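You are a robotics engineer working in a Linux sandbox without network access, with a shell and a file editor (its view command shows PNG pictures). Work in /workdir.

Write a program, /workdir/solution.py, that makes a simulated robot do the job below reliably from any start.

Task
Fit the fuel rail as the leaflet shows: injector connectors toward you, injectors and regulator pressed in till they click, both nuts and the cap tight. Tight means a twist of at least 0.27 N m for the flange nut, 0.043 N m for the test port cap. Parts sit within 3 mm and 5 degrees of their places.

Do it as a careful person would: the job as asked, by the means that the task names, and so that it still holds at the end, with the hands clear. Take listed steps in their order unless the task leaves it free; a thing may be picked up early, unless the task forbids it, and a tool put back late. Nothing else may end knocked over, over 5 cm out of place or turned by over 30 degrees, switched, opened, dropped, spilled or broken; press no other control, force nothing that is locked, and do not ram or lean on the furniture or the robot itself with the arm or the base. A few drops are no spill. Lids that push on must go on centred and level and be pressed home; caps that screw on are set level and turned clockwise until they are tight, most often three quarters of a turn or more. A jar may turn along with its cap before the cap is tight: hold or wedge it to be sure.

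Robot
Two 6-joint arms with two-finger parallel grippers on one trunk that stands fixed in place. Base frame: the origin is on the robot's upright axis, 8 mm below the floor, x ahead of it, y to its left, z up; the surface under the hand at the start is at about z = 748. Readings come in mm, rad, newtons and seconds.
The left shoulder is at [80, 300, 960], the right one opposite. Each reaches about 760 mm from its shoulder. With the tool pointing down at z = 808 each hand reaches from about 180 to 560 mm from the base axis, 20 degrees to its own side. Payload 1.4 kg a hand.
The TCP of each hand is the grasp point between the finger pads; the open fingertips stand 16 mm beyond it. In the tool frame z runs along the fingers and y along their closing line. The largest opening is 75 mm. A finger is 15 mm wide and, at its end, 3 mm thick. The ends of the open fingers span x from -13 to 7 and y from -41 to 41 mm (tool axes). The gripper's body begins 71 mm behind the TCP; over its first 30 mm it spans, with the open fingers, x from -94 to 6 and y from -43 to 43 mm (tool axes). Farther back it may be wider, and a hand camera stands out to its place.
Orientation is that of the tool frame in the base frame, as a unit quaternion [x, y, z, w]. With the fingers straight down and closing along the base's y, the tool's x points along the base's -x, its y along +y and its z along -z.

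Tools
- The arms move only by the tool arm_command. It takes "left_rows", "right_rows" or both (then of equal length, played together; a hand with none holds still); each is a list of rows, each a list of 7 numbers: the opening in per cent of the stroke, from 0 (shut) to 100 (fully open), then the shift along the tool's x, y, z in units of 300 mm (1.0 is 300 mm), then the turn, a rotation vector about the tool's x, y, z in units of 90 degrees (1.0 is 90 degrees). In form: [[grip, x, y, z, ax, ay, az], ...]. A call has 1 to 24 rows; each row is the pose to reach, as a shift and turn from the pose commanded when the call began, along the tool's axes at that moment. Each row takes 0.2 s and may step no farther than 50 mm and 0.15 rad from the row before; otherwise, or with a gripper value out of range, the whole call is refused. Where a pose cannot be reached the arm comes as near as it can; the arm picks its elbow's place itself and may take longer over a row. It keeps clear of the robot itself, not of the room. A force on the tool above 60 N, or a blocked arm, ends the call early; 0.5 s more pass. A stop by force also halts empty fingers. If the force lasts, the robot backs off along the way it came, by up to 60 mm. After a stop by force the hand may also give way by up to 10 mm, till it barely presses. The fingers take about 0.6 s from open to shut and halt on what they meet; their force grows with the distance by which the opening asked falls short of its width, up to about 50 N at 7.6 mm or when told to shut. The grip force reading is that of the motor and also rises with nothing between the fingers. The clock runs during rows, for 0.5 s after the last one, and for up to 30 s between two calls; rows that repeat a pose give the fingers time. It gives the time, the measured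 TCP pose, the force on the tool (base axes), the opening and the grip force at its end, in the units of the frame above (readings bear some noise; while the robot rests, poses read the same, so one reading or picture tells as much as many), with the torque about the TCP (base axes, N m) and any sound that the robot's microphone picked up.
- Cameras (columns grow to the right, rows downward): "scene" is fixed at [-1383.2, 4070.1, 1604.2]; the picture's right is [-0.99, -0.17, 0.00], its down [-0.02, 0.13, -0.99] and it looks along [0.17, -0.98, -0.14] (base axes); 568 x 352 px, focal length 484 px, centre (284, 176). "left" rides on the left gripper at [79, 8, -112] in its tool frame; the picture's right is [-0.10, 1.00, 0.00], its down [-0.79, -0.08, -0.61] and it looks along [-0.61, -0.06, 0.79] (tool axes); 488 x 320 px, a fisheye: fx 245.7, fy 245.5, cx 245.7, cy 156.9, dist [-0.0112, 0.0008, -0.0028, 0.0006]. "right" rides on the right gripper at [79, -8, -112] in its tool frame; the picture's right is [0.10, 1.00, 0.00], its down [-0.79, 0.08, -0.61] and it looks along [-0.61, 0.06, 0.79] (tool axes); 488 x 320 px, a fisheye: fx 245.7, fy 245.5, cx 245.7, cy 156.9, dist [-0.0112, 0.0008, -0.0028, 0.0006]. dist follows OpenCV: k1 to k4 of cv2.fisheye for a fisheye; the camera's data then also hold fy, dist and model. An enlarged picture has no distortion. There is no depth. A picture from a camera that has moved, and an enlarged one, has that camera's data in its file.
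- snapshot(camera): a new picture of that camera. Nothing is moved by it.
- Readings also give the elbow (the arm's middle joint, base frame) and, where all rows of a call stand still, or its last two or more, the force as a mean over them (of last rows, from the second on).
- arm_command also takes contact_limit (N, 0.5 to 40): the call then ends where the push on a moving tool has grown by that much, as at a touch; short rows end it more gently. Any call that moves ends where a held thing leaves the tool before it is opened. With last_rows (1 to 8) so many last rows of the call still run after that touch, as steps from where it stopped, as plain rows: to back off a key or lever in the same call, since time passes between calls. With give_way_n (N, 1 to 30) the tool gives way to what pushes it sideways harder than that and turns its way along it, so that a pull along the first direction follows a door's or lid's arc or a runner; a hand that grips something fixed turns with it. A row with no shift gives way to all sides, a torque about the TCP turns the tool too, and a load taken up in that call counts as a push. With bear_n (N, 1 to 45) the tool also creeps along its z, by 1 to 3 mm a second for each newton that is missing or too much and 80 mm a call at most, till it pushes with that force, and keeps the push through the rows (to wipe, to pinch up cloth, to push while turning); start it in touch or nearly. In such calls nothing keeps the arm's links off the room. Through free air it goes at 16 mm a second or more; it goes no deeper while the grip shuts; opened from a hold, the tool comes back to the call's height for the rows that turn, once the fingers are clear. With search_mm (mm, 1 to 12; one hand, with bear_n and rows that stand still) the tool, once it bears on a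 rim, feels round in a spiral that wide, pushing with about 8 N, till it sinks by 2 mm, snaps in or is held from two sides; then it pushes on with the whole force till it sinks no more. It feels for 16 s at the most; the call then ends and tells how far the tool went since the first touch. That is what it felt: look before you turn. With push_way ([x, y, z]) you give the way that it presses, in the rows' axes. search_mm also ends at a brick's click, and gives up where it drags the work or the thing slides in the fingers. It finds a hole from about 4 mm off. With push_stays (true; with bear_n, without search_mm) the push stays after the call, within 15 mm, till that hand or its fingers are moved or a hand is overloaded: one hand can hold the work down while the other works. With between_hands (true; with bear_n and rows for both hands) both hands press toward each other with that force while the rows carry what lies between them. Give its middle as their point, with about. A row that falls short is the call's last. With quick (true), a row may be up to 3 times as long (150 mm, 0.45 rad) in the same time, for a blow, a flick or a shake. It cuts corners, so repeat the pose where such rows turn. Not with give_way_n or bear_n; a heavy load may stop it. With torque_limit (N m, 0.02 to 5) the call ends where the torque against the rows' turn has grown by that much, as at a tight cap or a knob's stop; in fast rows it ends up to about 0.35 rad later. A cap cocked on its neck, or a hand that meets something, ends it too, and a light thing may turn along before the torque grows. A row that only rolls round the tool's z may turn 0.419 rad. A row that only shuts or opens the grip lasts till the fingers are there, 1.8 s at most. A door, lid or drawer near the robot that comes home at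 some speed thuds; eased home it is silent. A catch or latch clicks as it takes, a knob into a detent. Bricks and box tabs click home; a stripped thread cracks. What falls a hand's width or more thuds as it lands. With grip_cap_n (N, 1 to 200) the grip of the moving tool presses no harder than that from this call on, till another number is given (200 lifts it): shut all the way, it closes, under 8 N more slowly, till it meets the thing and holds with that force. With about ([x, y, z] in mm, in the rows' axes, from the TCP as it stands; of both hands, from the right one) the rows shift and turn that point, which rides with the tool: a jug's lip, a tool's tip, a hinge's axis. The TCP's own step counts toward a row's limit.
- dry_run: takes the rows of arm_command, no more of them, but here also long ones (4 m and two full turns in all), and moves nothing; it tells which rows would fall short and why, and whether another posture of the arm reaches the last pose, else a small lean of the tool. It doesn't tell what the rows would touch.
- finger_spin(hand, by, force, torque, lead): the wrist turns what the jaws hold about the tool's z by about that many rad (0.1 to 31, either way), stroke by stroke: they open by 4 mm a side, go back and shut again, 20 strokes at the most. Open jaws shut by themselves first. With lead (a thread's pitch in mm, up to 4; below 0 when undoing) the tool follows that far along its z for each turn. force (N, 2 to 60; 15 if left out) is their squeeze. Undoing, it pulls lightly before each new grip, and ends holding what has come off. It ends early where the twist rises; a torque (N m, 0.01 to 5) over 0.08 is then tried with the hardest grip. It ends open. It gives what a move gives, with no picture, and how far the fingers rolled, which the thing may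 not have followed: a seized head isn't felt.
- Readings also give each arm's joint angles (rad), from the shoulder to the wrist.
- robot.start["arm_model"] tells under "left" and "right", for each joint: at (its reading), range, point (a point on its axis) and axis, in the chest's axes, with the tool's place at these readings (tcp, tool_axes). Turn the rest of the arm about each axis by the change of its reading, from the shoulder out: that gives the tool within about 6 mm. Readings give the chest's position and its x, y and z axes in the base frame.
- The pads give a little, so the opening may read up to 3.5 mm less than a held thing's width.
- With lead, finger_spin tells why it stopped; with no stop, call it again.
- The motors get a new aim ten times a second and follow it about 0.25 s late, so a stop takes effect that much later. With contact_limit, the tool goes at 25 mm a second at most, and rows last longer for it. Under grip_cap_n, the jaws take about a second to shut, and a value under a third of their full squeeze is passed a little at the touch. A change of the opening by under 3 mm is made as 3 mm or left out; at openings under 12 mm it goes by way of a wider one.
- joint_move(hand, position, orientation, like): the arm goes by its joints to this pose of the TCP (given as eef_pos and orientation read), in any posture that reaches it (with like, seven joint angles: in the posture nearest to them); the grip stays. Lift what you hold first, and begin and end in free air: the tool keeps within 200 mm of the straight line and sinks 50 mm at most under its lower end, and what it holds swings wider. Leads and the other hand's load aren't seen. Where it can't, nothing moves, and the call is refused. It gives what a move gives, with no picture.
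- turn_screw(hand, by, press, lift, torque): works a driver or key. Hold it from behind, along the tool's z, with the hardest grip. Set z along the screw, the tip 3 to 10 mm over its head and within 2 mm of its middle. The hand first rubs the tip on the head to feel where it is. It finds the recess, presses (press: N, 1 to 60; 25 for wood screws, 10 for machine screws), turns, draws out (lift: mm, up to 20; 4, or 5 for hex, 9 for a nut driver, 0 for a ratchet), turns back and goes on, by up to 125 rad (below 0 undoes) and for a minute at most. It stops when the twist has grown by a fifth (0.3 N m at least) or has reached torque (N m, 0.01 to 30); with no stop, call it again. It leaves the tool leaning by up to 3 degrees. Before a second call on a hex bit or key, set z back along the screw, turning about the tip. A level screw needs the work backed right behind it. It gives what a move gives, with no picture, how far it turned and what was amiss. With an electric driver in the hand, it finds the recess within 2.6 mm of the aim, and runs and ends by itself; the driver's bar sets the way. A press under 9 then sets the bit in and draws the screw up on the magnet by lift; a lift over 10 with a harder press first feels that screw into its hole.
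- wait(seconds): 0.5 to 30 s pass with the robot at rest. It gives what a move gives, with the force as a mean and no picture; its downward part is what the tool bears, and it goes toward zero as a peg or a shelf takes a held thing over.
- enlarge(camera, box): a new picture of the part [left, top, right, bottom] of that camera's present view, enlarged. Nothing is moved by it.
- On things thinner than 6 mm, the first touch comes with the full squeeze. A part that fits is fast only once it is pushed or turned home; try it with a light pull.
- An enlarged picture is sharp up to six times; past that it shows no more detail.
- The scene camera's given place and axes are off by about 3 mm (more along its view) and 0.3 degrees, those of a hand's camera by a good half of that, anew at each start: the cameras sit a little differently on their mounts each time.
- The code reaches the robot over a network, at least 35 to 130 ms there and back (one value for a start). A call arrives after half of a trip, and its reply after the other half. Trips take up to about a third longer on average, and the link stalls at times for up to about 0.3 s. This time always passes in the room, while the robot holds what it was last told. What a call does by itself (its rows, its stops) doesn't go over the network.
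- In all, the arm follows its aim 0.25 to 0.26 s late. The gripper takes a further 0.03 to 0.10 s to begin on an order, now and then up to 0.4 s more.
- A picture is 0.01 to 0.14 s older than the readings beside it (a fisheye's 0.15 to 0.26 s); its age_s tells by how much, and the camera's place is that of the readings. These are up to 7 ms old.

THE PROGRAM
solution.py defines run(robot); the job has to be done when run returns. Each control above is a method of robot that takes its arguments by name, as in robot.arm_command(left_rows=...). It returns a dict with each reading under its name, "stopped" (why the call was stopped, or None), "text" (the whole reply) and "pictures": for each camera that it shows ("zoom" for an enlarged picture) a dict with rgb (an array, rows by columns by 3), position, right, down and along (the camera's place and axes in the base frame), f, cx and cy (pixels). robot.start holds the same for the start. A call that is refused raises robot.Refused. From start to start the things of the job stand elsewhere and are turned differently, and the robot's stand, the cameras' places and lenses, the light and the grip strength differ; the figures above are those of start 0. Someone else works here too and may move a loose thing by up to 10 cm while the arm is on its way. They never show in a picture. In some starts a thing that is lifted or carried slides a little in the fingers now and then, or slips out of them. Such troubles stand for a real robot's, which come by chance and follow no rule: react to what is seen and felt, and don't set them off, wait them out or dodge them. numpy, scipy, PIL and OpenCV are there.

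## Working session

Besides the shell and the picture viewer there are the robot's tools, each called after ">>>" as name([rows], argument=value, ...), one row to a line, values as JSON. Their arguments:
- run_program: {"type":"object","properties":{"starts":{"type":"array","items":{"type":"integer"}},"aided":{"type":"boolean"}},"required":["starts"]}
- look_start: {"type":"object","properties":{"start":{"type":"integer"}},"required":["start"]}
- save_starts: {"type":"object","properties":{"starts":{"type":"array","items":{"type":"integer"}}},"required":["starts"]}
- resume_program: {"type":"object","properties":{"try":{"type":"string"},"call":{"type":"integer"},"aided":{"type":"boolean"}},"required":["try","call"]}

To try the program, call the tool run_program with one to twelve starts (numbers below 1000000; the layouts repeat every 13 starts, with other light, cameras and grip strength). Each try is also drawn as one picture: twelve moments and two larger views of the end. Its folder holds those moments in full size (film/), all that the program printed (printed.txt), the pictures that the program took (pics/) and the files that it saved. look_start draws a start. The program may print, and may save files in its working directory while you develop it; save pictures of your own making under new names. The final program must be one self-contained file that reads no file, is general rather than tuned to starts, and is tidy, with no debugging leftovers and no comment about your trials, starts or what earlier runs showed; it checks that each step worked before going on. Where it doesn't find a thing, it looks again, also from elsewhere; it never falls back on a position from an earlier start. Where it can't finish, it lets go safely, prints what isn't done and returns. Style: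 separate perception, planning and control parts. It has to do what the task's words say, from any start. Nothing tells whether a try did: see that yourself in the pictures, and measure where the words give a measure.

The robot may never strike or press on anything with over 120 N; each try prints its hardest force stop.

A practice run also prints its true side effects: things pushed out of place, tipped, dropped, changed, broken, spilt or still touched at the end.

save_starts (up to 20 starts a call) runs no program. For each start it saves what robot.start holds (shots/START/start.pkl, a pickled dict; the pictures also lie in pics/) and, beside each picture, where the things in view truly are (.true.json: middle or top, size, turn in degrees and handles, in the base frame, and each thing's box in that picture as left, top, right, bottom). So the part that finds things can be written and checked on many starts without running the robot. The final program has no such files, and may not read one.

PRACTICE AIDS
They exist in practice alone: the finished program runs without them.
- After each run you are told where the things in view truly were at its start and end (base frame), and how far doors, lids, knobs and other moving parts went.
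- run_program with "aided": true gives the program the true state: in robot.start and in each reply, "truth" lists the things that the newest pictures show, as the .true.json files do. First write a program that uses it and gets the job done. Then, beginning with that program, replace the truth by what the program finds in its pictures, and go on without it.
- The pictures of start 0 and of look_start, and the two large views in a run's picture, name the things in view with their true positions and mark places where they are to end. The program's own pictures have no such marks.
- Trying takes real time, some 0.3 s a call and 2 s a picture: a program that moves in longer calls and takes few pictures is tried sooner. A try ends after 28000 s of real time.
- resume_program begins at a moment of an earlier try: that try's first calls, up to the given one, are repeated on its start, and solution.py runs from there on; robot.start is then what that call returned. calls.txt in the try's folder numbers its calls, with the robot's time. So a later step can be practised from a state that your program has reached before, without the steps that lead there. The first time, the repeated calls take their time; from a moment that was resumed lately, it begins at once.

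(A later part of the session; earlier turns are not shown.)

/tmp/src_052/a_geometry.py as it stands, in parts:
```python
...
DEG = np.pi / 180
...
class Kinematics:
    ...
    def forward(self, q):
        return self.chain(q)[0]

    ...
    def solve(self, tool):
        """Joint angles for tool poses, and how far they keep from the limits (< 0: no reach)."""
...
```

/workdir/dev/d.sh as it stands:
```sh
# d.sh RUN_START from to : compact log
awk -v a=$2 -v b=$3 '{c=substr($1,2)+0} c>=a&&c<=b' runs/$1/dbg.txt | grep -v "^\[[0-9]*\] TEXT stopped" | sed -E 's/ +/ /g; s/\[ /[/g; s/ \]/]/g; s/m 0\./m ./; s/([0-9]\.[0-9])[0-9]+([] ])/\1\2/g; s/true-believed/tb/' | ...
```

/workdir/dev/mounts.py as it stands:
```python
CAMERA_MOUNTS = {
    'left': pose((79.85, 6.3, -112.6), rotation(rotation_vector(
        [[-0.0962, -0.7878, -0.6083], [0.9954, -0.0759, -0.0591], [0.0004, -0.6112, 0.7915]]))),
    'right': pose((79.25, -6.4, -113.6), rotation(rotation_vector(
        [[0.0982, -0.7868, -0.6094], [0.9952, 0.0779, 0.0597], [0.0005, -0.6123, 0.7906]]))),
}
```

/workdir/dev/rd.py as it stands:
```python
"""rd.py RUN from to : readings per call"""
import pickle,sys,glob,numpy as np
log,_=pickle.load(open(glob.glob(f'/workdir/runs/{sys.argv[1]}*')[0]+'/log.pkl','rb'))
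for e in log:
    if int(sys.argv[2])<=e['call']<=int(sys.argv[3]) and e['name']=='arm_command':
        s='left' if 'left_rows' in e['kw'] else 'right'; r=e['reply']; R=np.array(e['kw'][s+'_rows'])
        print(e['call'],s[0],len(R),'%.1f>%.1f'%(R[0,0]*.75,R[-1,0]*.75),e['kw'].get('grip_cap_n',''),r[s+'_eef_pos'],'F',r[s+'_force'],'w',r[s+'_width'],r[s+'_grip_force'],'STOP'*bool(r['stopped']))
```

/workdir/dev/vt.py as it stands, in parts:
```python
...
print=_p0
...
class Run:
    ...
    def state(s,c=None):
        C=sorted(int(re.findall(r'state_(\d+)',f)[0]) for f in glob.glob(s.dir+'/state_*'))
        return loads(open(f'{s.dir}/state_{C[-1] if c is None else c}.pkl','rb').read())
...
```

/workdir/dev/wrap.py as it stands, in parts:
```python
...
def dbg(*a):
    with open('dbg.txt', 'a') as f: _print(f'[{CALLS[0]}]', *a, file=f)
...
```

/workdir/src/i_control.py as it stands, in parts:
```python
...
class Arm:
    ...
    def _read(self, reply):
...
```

```bash
cd /workdir && python3 dev/rd.py 056_start85 1181 1242; grep -h "TEXT" runs/056_start85/dbg.txt | awk '{c=substr($1,2)+0} c>1180&&c<1242' | cut -c1-120;  bash dev/d.sh 056_start85 1181 1210 | grep "see" | cut -c1-160
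```

```text
1181 r 23 31.0>75.0  [305.4, -419.7, 1040.0] F [2.0, 0.4, -0.5] w 75.1 0.0 
1182 l 24 75.0>26.0  [555.7, 64.3, 913.1] F [-6.8, 5.0, -1.7] w 26.2 0.1 
1186 l 8 26.0>26.0  [570.5, 71.9, 896.8] F [-0.9, -0.8, 2.2] w 26.2 0.1 
1187 l 4 26.0>26.0  [566.2, 69.4, 892.9] F [8.2, -4.8, -0.3] w 26.2 0.1 
1188 l 3 26.0>26.0  [569.5, 67.3, 897.9] F [2.4, -1.4, 0.5] w 26.2 0.1 
1189 l 3 0.0>0.0 8 [570.5, 72.1, 899.5] F [-4.4, 4.6, -1.4] w 0.0 14.8 
1190 l 19 0.0>0.0  [569.3, 76.6, 898.4] F [-8.5, 0.5, -0.1] w 0.0 15.4 
1191 l 21 26.0>26.0  [558.6, 88.9, 895.8] F [-2.1, 5.7, 1.8] w 25.5 0.1 
1194 l 9 26.0>26.0  [565.1, 62.6, 894.4] F [4.1, -2.9, 2.6] w 26.2 0.6 
1195 l 6 26.0>26.0  [565.4, 63.5, 894.5] F [2.9, -2.9, 3.5] w 26.2 0.2 
1196 l 5 26.0>26.0  [565.8, 64.4, 894.8] F [3.7, -3.6, 2.1] w 26.2 0.7 
1197 l 3 0.0>0.0 8 [563.2, 67.6, 894.5] F [-10.4, 8.7, 0.5] w 13.9 7.5 
1198 l 19 0.0>0.0  [559.2, 73.6, 899.0] F [-7.1, 3.6, 5.1] w 14.3 7.5 
1199 l 20 26.0>26.0  [578.0, 53.3, 898.2] F [-5.2, 5.6, 0.6] w 25.8 0.0 
1202 l 9 26.0>26.0  [570.4, 63.6, 898.3] F [-5.8, 2.0, -1.4] w 25.8 0.1 
1203 l 6 26.0>26.0  [570.9, 63.9, 897.4] F [-4.1, 1.7, 0.8] w 25.8 0.0 
1204 l 7 26.0>26.0  [570.2, 64.5, 896.0] F [-1.4, -2.5, 5.5] w 25.8 0.1 
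1205 l 3 0.0>0.0 8 [567.6, 69.3, 894.9] F [2.0, -4.6, 7.1] w 3.7 9.0 
1206 l 19 0.0>0.0  [556.2, 75.1, 900.7] F [-7.7, 1.0, 6.0] w 3.1 5.9 
1207 l 21 26.0>26.0  [569.6, 63.2, 895.6] F [-3.8, 2.8, -0.2] w 25.8 0.0 
1210 l 6 26.0>26.0  [570.1, 65.5, 896.2] F [-4.7, -1.6, -1.6] w 25.5 0.1 
1211 l 7 26.0>26.0  [570.0, 65.8, 895.7] F [-4.8, -2.7, 1.9] w 25.5 0.1 
1212 l 7 26.0>26.0  [570.1, 66.2, 895.3] F [-4.5, -3.1, 4.1] w 25.5 0.1 
1213 l 3 0.0>0.0 8 [566.6, 71.7, 894.8] F [-5.1, -3.9, 3.8] w 2.0 28.7 
1214 l 19 0.0>0.0  [555.1, 79.0, 899.4] F [5.3, -3.5, 12.2] w 1.4 25.5 
1215 l 21 26.0>26.0  [570.0, 66.1, 895.4] F [-1.8, -2.5, 1.3] w 25.8 0.1 
1218 l 6 26.0>26.0  [570.7, 68.2, 895.5] F [-4.4, -5.5, 0.8] w 25.5 0.0 
1219 l 7 26.0>26.0  [570.5, 69.0, 895.2] F [5.3, -14.4, 8.0] w 25.5 0.0 
1220 l 7 26.0>26.0  [570.6, 69.0, 895.0] F [6.2, -12.9, 9.0] w 25.2 0.0 
1221 l 3 0.0>0.0 8 [566.5, 75.3, 894.4] F [4.7, -12.1, 9.2] w 6.1 6.7 
1222 l 19 0.0>0.0  [555.4, 81.7, 898.3] F [5.3, -7.1, 13.4] w 1.0 34.6 
1223 l 21 26.0>26.0  [569.9, 68.6, 894.8] F [6.4, -12.5, 8.8] w 25.2 0.1 
1226 l 6 26.0>26.0  [570.7, 70.7, 895.1] F [5.8, -17.3, 7.1] w 24.8 0.0 
1227 l 7 26.0>26.0  [570.7, 71.2, 894.6] F [4.3, -17.0, 9.5] w 24.8 0.1 
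1228 l 7 26.0>26.0  [570.3, 71.4, 894.3] F [5.4, -17.0, 10.6] w 24.8 0.0 
1229 l 3 0.0>0.0 8 [567.7, 76.1, 893.8] F [4.4, -15.8, 10.4] w 1.7 9.5 
1230 l 19 0.0>0.0  [555.2, 83.6, 897.7] F [-1.7, -10.5, 11.5] w 1.7 9.1 
1231 l 21 26.0>26.0  [569.7, 70.5, 894.8] F [-0.5, -9.9, 7.2] w 24.5 0.1 
1234 l 7 26.0>26.0  [570.2, 72.9, 893.6] F [1.3, -16.7, 11.3] w 24.5 0.0 
1235 l 7 26.0>26.0  [570.2, 73.2, 893.5] F [1.0, -16.6, 10.7] w 24.5 0.1 
1236 l 6 26.0>26.0  [570.2, 73.5, 894.7] F [5.0, -20.8, 7.5] w 24.1 0.0 
1237 l 3 0.0>0.0 8 [567.5, 79.8, 894.4] F [2.0, -16.1, 8.4] w 7.1 6.8 
1238 l 19 0.0>0.0  [555.7, 85.8, 897.0] F [-0.7, -13.3, 13.4] w 2.0 30.5 
1239 l 3 14.0>14.0  [549.9, 85.9, 897.6] F [0.1, -12.5, 10.0] w 14.3 2.5 
1240 l 10 14.0>14.0  [530.7, 140.0, 896.2] F [13.4, -5.1, 2.2] w 13.3 0.1 
1241 l 6 14.0>14.0  [530.5, 143.6, 897.1] F [6.8, -5.4, -2.3] w 13.6 0.1 
1242 l 9 14.0>75.0  [530.5, 143.2, 949.3] F [-2.7, 0.6, -2.5] w 75.1 0.0 
[1240] TEXT None ['left hand out of reach, approached as far as the arm can: row 6 (row 6: joint 4 at its end (1 is at t
[1241] TEXT None ['left hand out of reach, approached as far as the arm can: row 3 (row 3: joint 4 at its end (1 is at t
[1183] see manifold m .81 n 243 [0.0 -0.4 -0.4] [-0.0 0.0 -0.0]
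[1185] see manifold m .79 n 271 [0.0 -0.0 -0.0] [-0.0 0.0 -0.0]
[1185] see nut m .78 n 217 [0.1 -0.2 -0.3] [0. 0.0 -0.8]
[1193] see manifold m .71 n 288 [-1.0 -3.0 -1.2] [-0.5 0.1 -0.1]
[1193] see nut m .68 n 206 [0.0 -0.0 0.8] [0.0 0.0 -18.7]
[1201] see manifold m .74 n 252 [-0.1 3.2 1.4] [0.0 0.1 0.0]
[1201] see nut m .68 n 210 [-0.0 0.0 -0.7] [-0.0 -0.0 -27.0]
[1209] see manifold m .75 n 227 [0.1 4.0 -0.9] [0.6 0.3 0.3]
[1209] see nut m .57 n 185 [-0. 0.0 0.2] [-0.0 0. 21.2]
```

```bash
cd /workdir && cat > /tmp/q.py <<'EOF'
exec(open('/workdir/dev/vt.py').read())
R=Run('056_start85'); S=R.state(947); a=S.arms['left']; W=S.world; t0=0
for e in R.log:
    if 1182<=e['call']<=1207 or 1259<e['call']<1280:
      if 'left_rows' in e['kw']:
        a._read(e['reply']); r=np.array(e['kw']['left_rows']); print(e['call'],len(r),'%.1f'%(e['reply']['t']-t0),a.q/DEG,a.kinematics.solve(a.kinematics.forward(a.q))[1].round(2),r[-1,1:4]*300,r[-1,4:]*90)
    t0=e['reply'].get('t',t0)
print([e['reply']['text'] for e in R.log if e['call']==1191][0][:600])
EOF
python3 /tmp/q.py; sed -n '/def solve(self, tool)/,/^class ArmModel/p' src/a_geometry.py | tail -12
```

```text
1182 24 5.5 [-32.76  53.94 -44.63  59.89  37.48 -57.91] 0.15 [ -32.57 -426.89  143.69] [ -3.15 -29.57  -4.27]
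1186 8 3.8 [-31.69  56.02 -44.49  56.33  37.6  -56.29] 0.15 [-0.59 -1.47 23.62] [-0.18 -1.02 -0.19]
1187 4 1.4 [-31.81  55.39 -42.5   55.3   37.52 -56.33] 0.18 [ 1.79 -2.38 -6.44] [0.78 0.28 0.14]
1188 3 1.2 [-31.81  55.56 -43.7   55.43  37.51 -56.29] 0.16 [-1.2   1.31  0.19] [-0.24 -0.28  0.08]
1189 3 2.6 [-31.81  55.41 -43.4   55.33  39.08 -55.97] 0.17 [0. 0. 0.] [0. 0. 0.]
1190 19 4.4 [-15.47  59.7  -51.49  62.3  -40.72  55.9 ] 0.08 [3.33 8.89 1.92] [80.46  4.84 78.35]
1191 21 4.8 [-31.48  55.66 -43.42  59.61  40.98 -54.5 ] 0.17 [-2.5   1.03  5.43] [-80.95  -3.7  -78.91]
1194 9 6.8 [-32.21  55.43 -43.05  55.59  36.79 -57.57] 0.17 [  4.15 -17.37  -6.78] [ 3.94  1.83 -3.04]
1195 6 1.8 [-32.21  55.41 -43.07  55.59  36.61 -57.29] 0.17 [-3.86  4.81  2.11] [-0.98 -1.11  1.34]
1196 5 1.5 [-32.21  55.38 -43.08  55.58  36.6  -57.18] 0.17 [-0.85  1.04  0.44] [-0.27 -0.43  0.26]
1197 3 2.5 [-32.21  55.59 -43.47  56.79  37.33 -56.6 ] 0.17 [-0. -0.  0.] [0. 0. 0.]
1198 19 4.4 [-15.76  58.32 -48.93  62.22 -41.58  53.92] 0.1 [-0.35  9.38 -0.87] [79.95  5.12 78.93]
1199 20 4.8 [-32.24  55.32 -42.63  51.18  36.6  -57.6 ] 0.18 [-1.38  1.57  8.87] [-80.64  -4.24 -79.11]
1202 9 6.7 [-32.23  54.51 -41.69  53.28  37.03 -56.91] 0.19 [-3.64 15.53  0.5 ] [-1.96  0.19  2.48]
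1203 6 2.0 [-32.19  54.2  -40.8   52.41  37.03 -56.72] 0.2 [1.11 3.87 1.08] [-0.77  0.06  0.75]
1204 7 2.0 [-32.19  54.73 -41.52  53.11  37.44 -56.61] 0.19 [3.76 3.64 3.68] [-1.02  0.26  0.96]
1205 3 2.1 [-32.17  54.6  -41.21  53.93  37.91 -56.19] 0.2 [ 0.  0. -0.] [0. 0. 0.]
1206 19 4.4 [-15.42  57.87 -48.19  62.82 -42.9   55.92] 0.11 [ 0.48  1.79 -3.97] [81.49  2.4  78.16]
1207 21 4.8 [-32.02  54.58 -41.22  52.86  37.04 -56.4 ] 0.2 [-1.16  1.41  2.92] [-81.6   -2.74 -78.41]
1260 11 4.6 [-32.58  53.23 -41.04  57.1   37.88 -57.61] 0.2 [-17.79  -2.12  62.54] [-4.87 -6.36  0.89]
1264 6 3.3 [-31.84  54.41 -40.78  54.29  37.49 -56.31] 0.2 [-2.21 -1.97 15.47] [ 0.3  -0.24 -0.21]
1265 3 2.2 [-31.84  54.49 -40.61  53.91  37.56 -55.93] 0.21 [ 0.  0. -0.] [0. 0. 0.]
1266 19 4.3 [-15.48  58.35 -48.72  62.08 -41.7   55.01] 0.11 [-1.23  7.3  -2.79] [79.77  3.79 79.2 ]
1267 20 4.6 [-32.02  54.78 -41.11  54.11  37.72 -56.32] 0.2 [-2.68  0.55  6.32] [-80.72  -3.49 -79.12]
1270 4 2.4 [-31.86  54.31 -40.    54.3   37.44 -56.31] 0.21 [-1.69  2.74 -0.08] [0.24 0.75 0.39]
1271 4 1.4 [-31.86  54.97 -41.6   54.61  37.72 -56.34] 0.19 [ 0.9  -2.72  1.48] [-0.14 -0.87  0.1 ]
1272 3 1.1 [-31.86  54.75 -41.04  54.59  37.59 -56.3 ] 0.2 [-1.08 -2.74 -3.2 ] [ 1.07  0.39 -0.35]
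1273 3 2.3 [-31.86  54.54 -40.71  53.96  37.4  -56.22] 0.2 [0. 0. 0.] [0. 0. 0.]
1274 3 1.2 [-31.86  54.54 -40.71  53.96  37.4  -56.22] 0.2 [0. 0. 0.] [0. 0. 0.]
1275 19 4.4 [-15.44  58.29 -48.32  61.57 -42.12  55.41] 0.11 [-0.62  8.93  2.01] [79.56  4.09 79.  ]
1276 21 4.8 [-31.86  54.14 -39.89  53.4   37.49 -55.82] 0.22 [-2.6   0.53  6.29] [-80.73  -3.42 -79.11]
1279 3 2.2 [-31.86  54.91 -41.2   54.68  37.6  -56.33] 0.2 [-0.41  0.56  0.91] [-0.2   0.04 -0.16]
t: 2717.7
left_eef_pos: [558.6, 88.9, 895.8]
left_orientation: [-0.238, 0.896, 0.152, 0.344]
left_force: [-2.1, 5.7, 1.8]
left_wrist_torque: [-0.02, -0.03, -0.05]
left_width: 25.5
left_grip_force: 0.1
left_joint angles: [0.552, 0.972, 0.0, 0.813, 1.04, 2.286, 0.951]
left_elbow: [262.8, 174.8, 1109.1]
right_eef_pos: [305.1, -419.4, 1040.0]
right_orientation: [0.227, 0.968, -0.025, 0.107]
right_force: [1.0, 0.0, -0.4]
right_wrist_torque: [-0.09, -0.06, -0.03]
right_width: 75.1
right_grip_force: 0.1
right_joint angles: [-0.454, -0.007, 0.0, 1.578, 1.351, 1.573, 0.007]
right_elbow: [75.9, -308.0, 
        pitch = np.where(pitch < -1.5, pitch + 2 * np.pi, pitch)
        roll = np.arctan2(-local[..., 1, 2], local[..., 1, 1])
        out = length(centre[..., :2]) - self.OFFSET - self.WRIST * np.cos(pitch)
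        up = centre[..., 2] + self.WRIST * np.sin(pitch)
        fore = length(self.FORE)
        cosine = (out ** 2 + up ** 2 - self.UPPER ** 2 - fore ** 2) / (2 * self.UPPER * fore)
        bend = np.arccos(np.clip(cosine, -1, 1))
        shoulder = np.arctan2(out, up) - np.arctan2(fore * np.sin(bend), self.UPPER + fore * np.cos(bend))
        elbow = bend - np.arctan2(self.FORE[0], self.FORE[2])
        q = np.stack([yaw, shoulder, elbow, pitch - shoulder - elbow, lean, roll], axis=-1)
        margin = np.minimum(q - self.LIMITS[:, 0], self.LIMITS[:, 1] - q).min(axis=-1)
        return q, np.minimum(margin, (self.STRETCH - np.hypot(out, up)) / 100)
```

```bash
cd /workdir && cat > dev/st.py <<'EOF'
"""st.py RUN... : strokes"""
import sys,glob,re
for d in sorted(sum([glob.glob(f'/workdir/runs/{r}*') for r in sys.argv[1:]],[])):
    o=''
    for l in open(d+'/dbg.txt'):
        if m:=re.match(r'\[(\d+)\] +crank (\w)\w+ (\d+)\S* (\d+)',l): o+='\n%s %s %s%s/%s:'%(d[-2:],*m.groups())
        elif m:=re.match(r'\[\d+\] +stroke h (\S+) T (\S+) (\S+)',l): o+=' %.0f'%float(m[3])
        elif o and 'TEXT stopped' in l: o+='!'
        elif m:=re.match(r'\[\d+\] +twists \[(.*)\]',l): o+='(%.1f)'%max(map(float,m[1].split()),default=-9)
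    print(o,end='')
EOF
python3 dev/st.py 056
```

```text
65 1179 l105/45:! 15 14 18 15 14 16 15 14 18 18 13 15 18 14 18 14 15 13 18 18 18 14(0.5)
65 1381 r119/40: 14 18 18 15 18 18 18 18 14 14 14 18 18 18 18 16 15 18 16(0.5)
65 1566 l119/29: 14 14 14 14 14 14 14 13 13 13(0.3)
74 674 r119/40: 16 16 16 16 16 12 12 16 16 16 16 12 16 16 12 15 16(0.1) 15(0.5)
74 848 l119/15: 12 12 12 12 12 12 12 12 12 12 12 16 12 12(0.0) 11 12 12(0.0) 11(0.6)
74 1019 l119/9: 12 12 12 12 12 12 12 12 12 12 12 12(0.2)
77 672 r112/45: 15 15 18 14 18 15 18 18 13 18 18 15 17 15 13 18 15(0.0) 15 18(0.0) 14(0.5)
77 867 l112/45: 15 18! 15 14 14 15 15 18 13 13 18 15 13 18 15 15 13! 14 18(0.0) 15(0.1) 17(0.5)
77 1066 l119/29: 13 13 13 13 13 13 13 14 13 13! 0(0.3)
78 793 l105/45: 14 18 14 14 14 18 18 18 14 15 15 14 18 14 15 14 18 14 18 18 14 15 18(0.5) 15(0.4) 14!(0.4) 0!(0.4) 0!(0.2) 0!(0.3) 0(0.4) 14(0.4)
78 1085 r119/40: 18 18 18 15 15 18 14 18 18 14 18! 14(0.0) 17 14(0.1) 17 14 18(0.0) 17(0.1) 17(0.3) 17!(0.4) 0!(0.4) 0!(0.4) 0!(0.3) 0!(0.4) 0!(0.3) 0!(0.4) 0!(0.3) 0!(0.3) 0!(0.3) 0!(0.2) 0!(0.4) 0!(0.4) 0!(0.5) 0!(0.4) 0(0.5)
78 1450 l119/29: 14 14 14 14 14 14 14 14 14 14(0.1)
79 1015 r119/0: 13 13 13 13 13 13 13 13 13 13 13 13 13 13 13(0.0) 12(0.5)
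79 1170 r119/0: 13 13 13 13 13 13 13 13 13 13 13 13 13 13 13 13(0.5)
79 1316 r119/9: 13 13 13 13 13 13 13 13 13 13! 0(0.1) 13!(0.1) 0!(0.1) 0
80 700 l119/45: 13 16 16 16 16 16 12 13 12 12 16 16(0.0) 12 13! 14 12! 12(0.4) 12(0.5)
80 880 r119/29: 16 12 12 12 12!
80 929 r119/29: 12 12! 13 12(0.0) 11(0.0) 11 16 16 13 16(0.0) 15(0.2) 13(0.6)
80 1076 l119/19: 12 12 12 12 12 12 12 12 12 12 12! 0(0.1)
81 682 l119/45: 14 17 17 14 14 17 13 13 17 16!
81 772 l119/49: 14 13 13 13 17 13 13 13 13(0.3) 12(0.6)
81 893 r119/15: 17 16 17 17(-0.0) 16 17! 14 17 17 17 14(0.0) 14 17 14! 14(0.0) 12 17 13 17(0.2) 16(0.5)
81 1111 l119/19: 13 13 13 13 13 13 13 13 13 13 13 10 11(0.2)
82 798 l112/45: 14 18 14 18 13 14 18 14 18 14 14 14 14!
82 904 l119/50:! 14 18!
82 933 l119/50: 14 14 14 18(0.1) 13(0.5)
82 1016 r119/50: 14 14 15 16! 13!
82 1068 r119/50: 13 13 13 14 14 13 14 14 14 14 14(-0.0) 13(0.4) 13!(0.3) 0(0.4) 13!(0.4) 0!
82 1222 r119/50:(0.4) 13!(0.5) 0(0.5)
82 1310 l119/29: 14 14 14 14 14 14 14 13 14 14(0.1) 14(0.1)!!!!!!!!!!
83 853 l97/50:! 0 0! 0 7! 0! 0 7 7! 0! 0! 0 7 7! 0 7 5 7 7 7 7 7 7 7 7(0.5)
83 1106 l97/50: 12 12 13 15 13 12 16 15 13 16 13 16 12 16 12 12! 0! 12 15(0.0) 11(0.5)
84 653 l105/50: 13! 12 12 16 16 16 12 16 12 12 13(0.0) 15 12 16! 12 16 12 12 16 12(0.1) 15(0.0) 15(0.2) 13(0.6)
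84 881 r119/25: 16 16 16 13 12 12 13 14 13 13 16 13 13 16 13 12(0.0) 11(0.0) 11(0.4)
84 1071 l119/40: 12 12 12 12 12 12 12 12 12 12 12 12(0.2)
85 970 r119/50: 13 16! 0 13! 14! 13 14 17 17 13 13 17 14 14 13!
85 1094 r119/50: 13(0.1) 16(0.1) 16(0.1) 16(0.6)
85 1180 l112/45: 0 14 3 1 1 2 2
85 1245 l112/45:!
85 1259 l112/45: 13 14 17 14 13 17 17! 13 16 17 12 13 17 16(0.1) 14(0.5)
85 1420 l119/29: 13 13 13 13 13 13 13 13 13 13 12 13(0.1)!
86 990 r119/35: 12 12 12! 13 16 12 12 16! 14 13 14 12 12 12 12(0.0) 11(0.0) 15(0.5)
86 1164 r119/15: 12 12 12 12 12 12 12! 13! 12 12! 14 14 14 14! 13 14 12 12(0.1) 11(0.4)
86 1343 r119/40: 12 12 12(0.0) 12 12 12 12 12 12 12 12 12 12(0.1) 12(0.1) 12(0.1)
```

```bash
cd /workdir && grep -A1 twists runs/056_start78/dbg.txt | grep -v "^--\|see\|wider" | sed -E 's/ +/ /g; s/stroke h.*yaw/yaw/; s/ tilt 0//' | paste -sd' ' | sed 's/\[[0-9]*\] twists/\n&/g' | sed -E 's/\[[0-9]+\] yaw/yaw/' | cut -c1-150;  grep -A1 twists runs/056_start82/dbg.txt | grep -v "^--\|see\|wider" | sed -E 's/ +/ /g; s/stroke h.*yaw/yaw/; s/ tilt 0//' | paste -sd' ' | sed 's/\[[0-9]*\] twists/\n&/g' | sed -E 's/\[[0-9]+\] yaw/yaw/' | cut -c1-150
```

```text
[974] twists [-0.04 -0.04 0.04 0.41 0.39 0.49 0.35 0.39 0.31 0.29] idle 0.13 14.8 yaw 151 
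[987] twists [-0.07 0.35 0.25 0.1 -0.16 0.42 0.31 0.28] idle 0.13 14.4 yaw 149 
[1000] twists [-0.08 0.37 0.31 0.15 -0.21] idle 0.13 0.0 yaw 148 
[1012] twists [-0.18 0.37 0.24 -0.12] idle 0.13 0.0 yaw 147 
[1022] twists [-0.04 0.22 -0.04] idle 0.13 0.0 yaw 147 
[1030] twists [-0.18 0.3 -0.09] idle 0.13 0.0 yaw 147 
[1042] twists [-0.2 0.37 0.33 0.21 0.02 0.06 0.31] idle 0.13 14.4 yaw 146 
[1056] twists [-0.23 0.38 0.28 0.19 -0.02 0.31 0.43 0.41] idle 0.13 14.0 
[1188] twists [ 0.04 0.01 -0.03 -0.05 0.03 0.01] idle 0.10 17.2 yaw -103 
[1208] twists [-0.01 0.03 -0. -0.01 0.02 0.08] idle 0.10 16.8 yaw 57 
[1235] twists [ 0.02 0.01 -0.05 -0.01 0.02 -0.01] idle 0.10 17.2 yaw 54 
[1248] twists [ 0.01 -0.01 -0.02 -0.01 -0.01 0.07] idle 0.10 17.2 yaw -65 
[1261] twists [-0. 0.01 0.05 0.01 0.02 0.29] idle 0.10 17.2 yaw 175 
[1275] twists [ 0.27 0.12 -0.12 0.4 0.32 0.23 -0.1 ] idle 0.10 0.0 yaw 165 
[1286] twists [ 0.02 0.02 0.12 0.41 0.28 -0.1 ] idle 0.10 0.0 yaw 163 
[1298] twists [-0. 0.12 0.01 0.39 0.24 -0.1 ] idle 0.10 0.0 yaw 162 
[1309] twists [-0.07 0.12 -0.03 0.3 -0.12] idle 0.10 0.0 yaw 162 
[1317] twists [ 0.37 0.3 -0.1 ] idle 0.10 0.0 yaw 161 
[1327] twists [ 0.33 0.24 -0.17] idle 0.10 0.0 yaw 160 
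[1335] twists [ 0.38 0.3 -0.1 ] idle 0.10 0.0 yaw 159 
[1347] twists [ 0.21 0.27 0.05 0.11 0.22 -0.16] idle 0.10 0.0 yaw 159 
[1355] twists [ 0.32 0.24 -0.08] idle 0.10 0.0 yaw 158 
[1363] twists [ 0.33 0.24 -0.11] idle 0.10 0.0 yaw 158 
[1371] twists [ 0.24 -0.12] idle 0.10 0.0 yaw 158 
[1383] twists [ 0.41 0.4 0.29 -0.11] idle 0.10 0.0 yaw 157 
[1392] twists [ 0.37 0.3 -0.09] idle 0.10 0.0 yaw 157 
[1401] twists [ 0.45 0.37 0.31 -0.12] idle 0.10 0.0 yaw 156 
[1411] twists [ 0.44 0.38 0.3 0.2 -0.17] idle 0.10 0.0 yaw 155 
[1419] twists [0.52 0.49] idle 0.10 14.0 
[1516] twists [0.12 0.03 0.11 0.12] idle 0.07 13.6

[974] twists [0.03 0.04 0.01 0.01 0.05 0.05] idle 0.09 13.0 yaw 8 
[986] twists [ 0.04 -0.01 0.07 0.14 0.51 0.52] idle 0.09 13.7 
[1156] twists [-0.04 -0.01 -0.02 -0.02 -0.01 -0.01] idle 0.11 13.0 yaw -7 
[1168] twists [ 0. 0.03 -0.04 0. 0.04 0.36] idle 0.11 13.0 yaw -125 
[1176] twists [ 0.35 0.25 -0.14] idle 0.11 0.0 yaw -132 
[1190] twists [ 0.39 0.28 0.27 -0. 0.13 0.35 0.24 0.1 -0.18] idle 0.11 13.3 yaw -134 
[1200] twists [ 0.43 0.35 0.33 -0.1 ] idle 0.11 0.0 yaw -135 
[1238] twists [ 0.33 0.29 0.11 -0.23 0.44 0.32 0.26 0.06 -0.04] idle 0.10 13.0 yaw -138 
[1247] twists [ 0.45 0.37 0.31 -0.13] idle 0.10 0.0 yaw -138 
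[1260] twists [0.38 0.35 0.19 0.02 0.35 0.53 0.46] idle 0.10 14.0 
[1378] twists [ 0.05 0.05 0.1 0.07 0.03 0.02 -0.01] idle 0.10 13.7 yaw 94 
[1389] twists [0.02 0.08 0.13 0.07 0.07 0.1 0.1 ] idle 0.10 13.7
```

```bash
cd /workdir && bash dev/d.sh 056_start79 125 578 | grep -E "plan|SETB|RESULT|released|tamp|gripped" | cut -c1-110; python3 dev/rd.py 056_start79 394 399;
```

```text
[125] plan seal 1.5 L(24/0>25/0)
[128] SETBACK the seal is not where it was
[322] plan seal 1.5 R(19/0>19/0)
[329] gripped 21.5 22.7 [-0.2 0.1 0.6] [-0.4 -0.7 1.0]
[346] released [-0.3 -1.0 3.6] [-0.5 -0.3] seal tb [0.0 3.9 -2.0] yaw -77 tilt 0
[346] tamp right 0.6 [6. 0. 16.] 0.70664646272787
[356] RESULT 0.3 mm 1.5 deg seal tb [-0.3 3.8 -1.4] yaw -78 tilt 2
[356] plan seal 1.2 R(0/0>0/0)
[363] gripped 20.1 22.7 [-0.1 -0.2 0.0] [0.7 0.7 -0.0]
[381] released [-0.1 -0.1 1.5] [-0.3 0.3] seal tb [1.4 3.5 0.0] yaw 73 tilt 1
[381] tamp right 0.5 [6. 0. 16.] 0.63125952550368
[391] RESULT 0.6 mm 1.1 deg seal tb [0.2 3.5 -1.4] yaw 73 tilt 0
[391] plan seal 1.2 R(0/0>0/0)
[397] SETBACK the right arm was stopped: stopped in row 3 (right hand): the held thing left the tool; the comm
[401] plan seal 1.2 R(1/0>0/0)
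[407] SETBACK the right arm was stopped: stopped in row 3 (right hand): the held thing left the tool; the comm
[411] plan seal 1.2 R(1/0>0/0)
[417] gripped 20.5 22.7 [-0.0 -0.2 -0.3] [-0.9 -2.8 0.3]
[436] released [-0.3 0.5 1.2] [0.3 -4.2] seal tb [0.8 3.6 -0.7] yaw 59 tilt 5
[436] tamp right 0.5 [6. 0. 16.] 0.5915428041771933
[446] RESULT 0.3 mm .9 deg seal tb [0.4 3.8 -1.4] yaw 58 tilt 0
[518] plan seal 1.5 R(19/0>19/0)
[527] SETBACK the right arm was stopped: stopped in row 3 (right hand): the held thing left the tool; the comm
[531] plan seal 1.5 R(20/0>19/0)
[537] SETBACK the right arm was stopped: stopped in row 3 (right hand): the held thing left the tool; the comm
[541] plan seal 1.5 R(20/0>19/0)
[549] gripped 20.5 22.7 [0.1 0.3 0.1] [3.9 4.0 1.7]
[567] released [0.1 0.6 1.6] [-3.5 1.1] seal tb [0.0 2.4 -1.0] yaw -88 tilt 4
[567] tamp right 0.5 [6. 0. 16.] 0.5699324339982282
[577] RESULT 0.5 mm .6 deg seal tb [0.8 3.2 -1.4] yaw -88 tilt 0
[578] plan injector 4.8 Rw22@0,27(14/5>17/9)ly353,16 Rw22@0,28(31/9>59/0)boss Rw40@-8,39(0/0>0/0)
394 r 8 40.7>40.7  [270.3, 139.2, 811.1] F [-0.3, -0.6, -0.1] w 40.9 0.1 
396 r 6 40.7>40.7  [269.4, 139.0, 796.9] F [0.5, -0.3, 1.4] w 40.9 0.0 
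397 r 3 21.2>21.2 200 [270.9, 138.7, 797.7] F [-2.2, -4.3, 0.3] w 21.3 2.1 STOP
398 r 3 33.3>33.3  [271.0, 138.7, 797.8] F [-0.1, -1.4, -0.2] w 33.2 0.1 
399 r 10 33.3>33.3  [271.2, 136.7, 836.8] F [-0.5, 2.3, -2.5] w 33.2 0.1 
```

```bash
cd /workdir && cat > dev/sg.py <<'EOF'
"""sg.py RUN... : seal grips"""
import sys,glob,re,pickle,numpy as np
rows=[]
for d in sorted(sum([glob.glob(f'/workdir/runs/{r}*') for r in sys.argv[1:]],[])):
    log,_=pickle.load(open(d+'/log.pkl','rb')); t=open(d+'/dbg.txt').read()
    w0=float(re.search(r'plan seal.*?gripped \S+ (\S+)',t,re.S)[1])
    for m in re.finditer(r'\[(\d+)\] +plan seal(.*?)\[(\d+)\] (SETBACK|RESULT)([^\n]*)',t,re.S):
        E=[e for e in log[int(m[1]):int(m[3])+1] if 'grip_cap_n' in e.get('kw',{})]
        if not E: continue
        e=E[0]; s='left' if 'left_rows' in e['kw'] else 'right'; r=e['reply']; rel=re.search(r'released \[(.*?)\] \[(.*?)\].*?tilt (\d+)',m[2])
        rows.append((round(w0-r[s+'_width'],1),round(w0-e['kw'][s+'_rows'][-1][0]*.75,1),r[s+'_grip_force'],len(e['kw'][s+'_rows']),d[-2:]+':'+m[3],('t'+rel[3] if rel else '')+(m[5][-28:] if 'left the' not in m[5] else ' LEFT%d'%(int(m[3])-e['call'])) if m[4]=='SETBACK' else 't%s'%(rel and rel[3])))
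rows.sort()
for lo in np.arange(-3,9,.5):
    R=[r for r in rows if lo<=r[0]<lo+.5]
    if R: print(lo,len(R),'F%.1f'%np.median([r[2] for r in R]),' '.join(r[5] if len(r[5])<5 else '[%s %s a%.1f F%.1f]'%(r[4],r[5],r[1],r[2]) for r in R))
EOF
python3 dev/sg.py 055 056; bash dev/d.sh 056_start65 645 715 | cut -c1-130
```

```text
0.0 2 F0.1 [80:242 o longer between the fingers a1.5 F0.0] t9
0.5 3 F0.2 [80:323 o longer between the fingers a1.5 F0.0] t5 [65:683 o longer between the fingers a1.5 F3.5]
1.0 42 F1.5 t0 t0 t0 t5 t0 t8 t1 t1 t1 t1 t1 t0 t0 t2 t2 t1 t12 t4 t1 t2 t1 t0 t1 t7 t1 t5 t1 t2 t0 t0 t1 t6 t1 t11 t0 [79:397  LEFT0 a1.5 F2.1] [78:264  LEFT20 a1.5 F2.3] t3 t2 [78:385  LEFT0 a1.5 F3.0] [79:527  LEFT0 a1.5 F3.3] [65:698 o longer between the fingers a2.1 F2.8]
1.5 38 F1.2 t1 t1 t3 t0 t0 t1 t2 t1 t0 t3 t5 [75:132  LEFT0 a1.5 F1.7] t2 t1 t1 t1 [65:524 manifold is not where it was a1.5 F0.8] t0 t6 t1 t2 t1 t0 t1 t4 t2 t4 t0 t1 t6 t0 t2 t0 t1 t1 t1 t1 t0
2.0 4 F3.1 t0 t5 t5 t4
2.5 12 F6.2 t1 t2 t8 t6 t1 [79:537  LEFT0 a2.1 F5.9] t2 t10 t1 [79:407  LEFT0 a2.1 F6.2] t4 t4
3.0 5 F2.8 t10 t15 t1 t3 t4
3.5 1 F1.3 t178
[647] see seal m .76 n 425 [1.6 -2.0 -0.2] [-0.5 -1.0 -0.3]
[648] see manifold m .77 n 1015 [-2.6 1.7 0.2] [-0.0 -0.0 0.0]
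[648] room 4.0 1.0 [0.9 0.3 3.8]
[650] see seal m .77 n 434 [-0.5 -0.2 -1.0] [-0.0 0.1 -0.0]
[653] at grip [-0.6 -0.5 -0.0] [-3.7 0.3 0.2]
[655] gripped 29.9 23.8 [1.4 -0.2 -0.0] [-4.1 -4.5 2.1]
[655] SETBACK the seal is not between the fingers
[659] see seal m .75 n 413 [-0.9 -1.3 -4.7] [-0.1 -0.2 -0.0]
[660] see manifold m .74 n 1260 [-0.0 0.7 4.5] [-0.0 0.0 0.1]
[660] plan seal 1.2 R(25/1>0/0)
[662] see seal m .76 n 393 [-1.2 0.7 -5.4] [0.2 -0.0 0.2]
[663] see manifold m .75 n 1105 [0.2 -0.8 4.1] [-0.1 0.0 0.1]
[663] room 3.7 1.0 [1.0 0.0 5.1]
[665] see seal m .77 n 435 [-0.1 -0.0 0.2] [-0.0 0.2 -0.0]
[667] at grip [-1.0 -0.4 -0.3] [1.5 0.7 -0.4]
[669] gripped 34.3 23.8 [0.3 0.3 0.5] [4.2 1.4 4.5]
[669] SETBACK the seal is not between the fingers
[673] see seal m .75 n 409 [-1.0 -1.4 -4.7] [-0.2 -0.1 -0.1]
[674] see manifold m .75 n 1254 [0.0 0.9 4.0] [-0.0 0.0 0.0]
[674] plan seal 1.2 R(25/1>0/0)
[676] see seal m .77 n 400 [-1.3 1.9 -4.5] [0.2 -0.0 0.2]
[677] see manifold m .75 n 1105 [-0.1 -0.7 3.2] [-0.1 0.1 0.2]
[677] room 3.4 1.0 [1.5 -1.2 4.5]
[679] see seal m .75 n 435 [0.0 -1.0 0.0] [-0.0 0.2 0.0]
[680] at grip [0.0 0.1 -0.5] [-6.2 -0.2 0.8]
[681] gripped 23.1 23.8 [1.8 2.8 -0.2] [0.5 -0.7 1.7]
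[683] wider 0.2 0.33
[683] see held seal m .27 n 347 [-0. -0.7 0.1] [0. 0.0 -0.]
[683] in hand anew 0.30
[683] SETBACK the seal is no longer between the fingers
[687] wider 0.3 0.76
[687] see seal m .76 n 410 [-1.2 2.0 0.4] [-13.1 4.0 -6.5]
[688] see manifold m .80 n 738 [0.2 -1.9 -0.7] [-0.1 0.0 0.0]
[688] plan seal 1.2 R(27/1>0/0)
[690] see seal m .77 n 409 [-2.1 -1.5 -3.8] [-1.1 -0.1 -0.7]
[691] see manifold m .76 n 828 [0.7 1.7 3.0] [-0.1 0.2 0.1]
[691] room 4.0 0.7 [1.3 -0.1 4.4]
[693] see seal m .78 n 434 [0.2 -0.0 0.5] [-0.0 0.0 -0.1]
[695] at grip [-0.9 0.0 -0.5] [-2. -1.4 0.9]
[696] gripped 22.4 23.8 [4.5 3.2 -0.4] [-7.5 -3.0 -1.3]
[698] wider 0.2 0.23
[698] see held seal m .20 n 350 [0.8 0.6 0.4] [-0.0 0.0 -0.0]
[698] in hand anew 0.13
[698] SETBACK the seal is no longer between the fingers
[702] wider 0.2 0.46
[702] see seal m .46 n 53 [-7.3 4.8 -7.3] [-0.1 -2.8 0.9]
[704] inspect seal [532.1 -196.6 807.6] right merit 0.0 match 0.8 shown 0.0 56
[706] inspect seal [532.1 -196.6 807.6] right merit 0.5 match 0.5 shown 0.3 135
[709] inspect seal [532.1 -196.6 807.6] right merit 0.5 match 0.5 shown 1.0 1254
[711] inspect seal [532.1 -196.6 807.6] right merit 0.5 match 0.5 shown 1.0 1682
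[713] patch [515. -225. 773.6] 9 9 9
```

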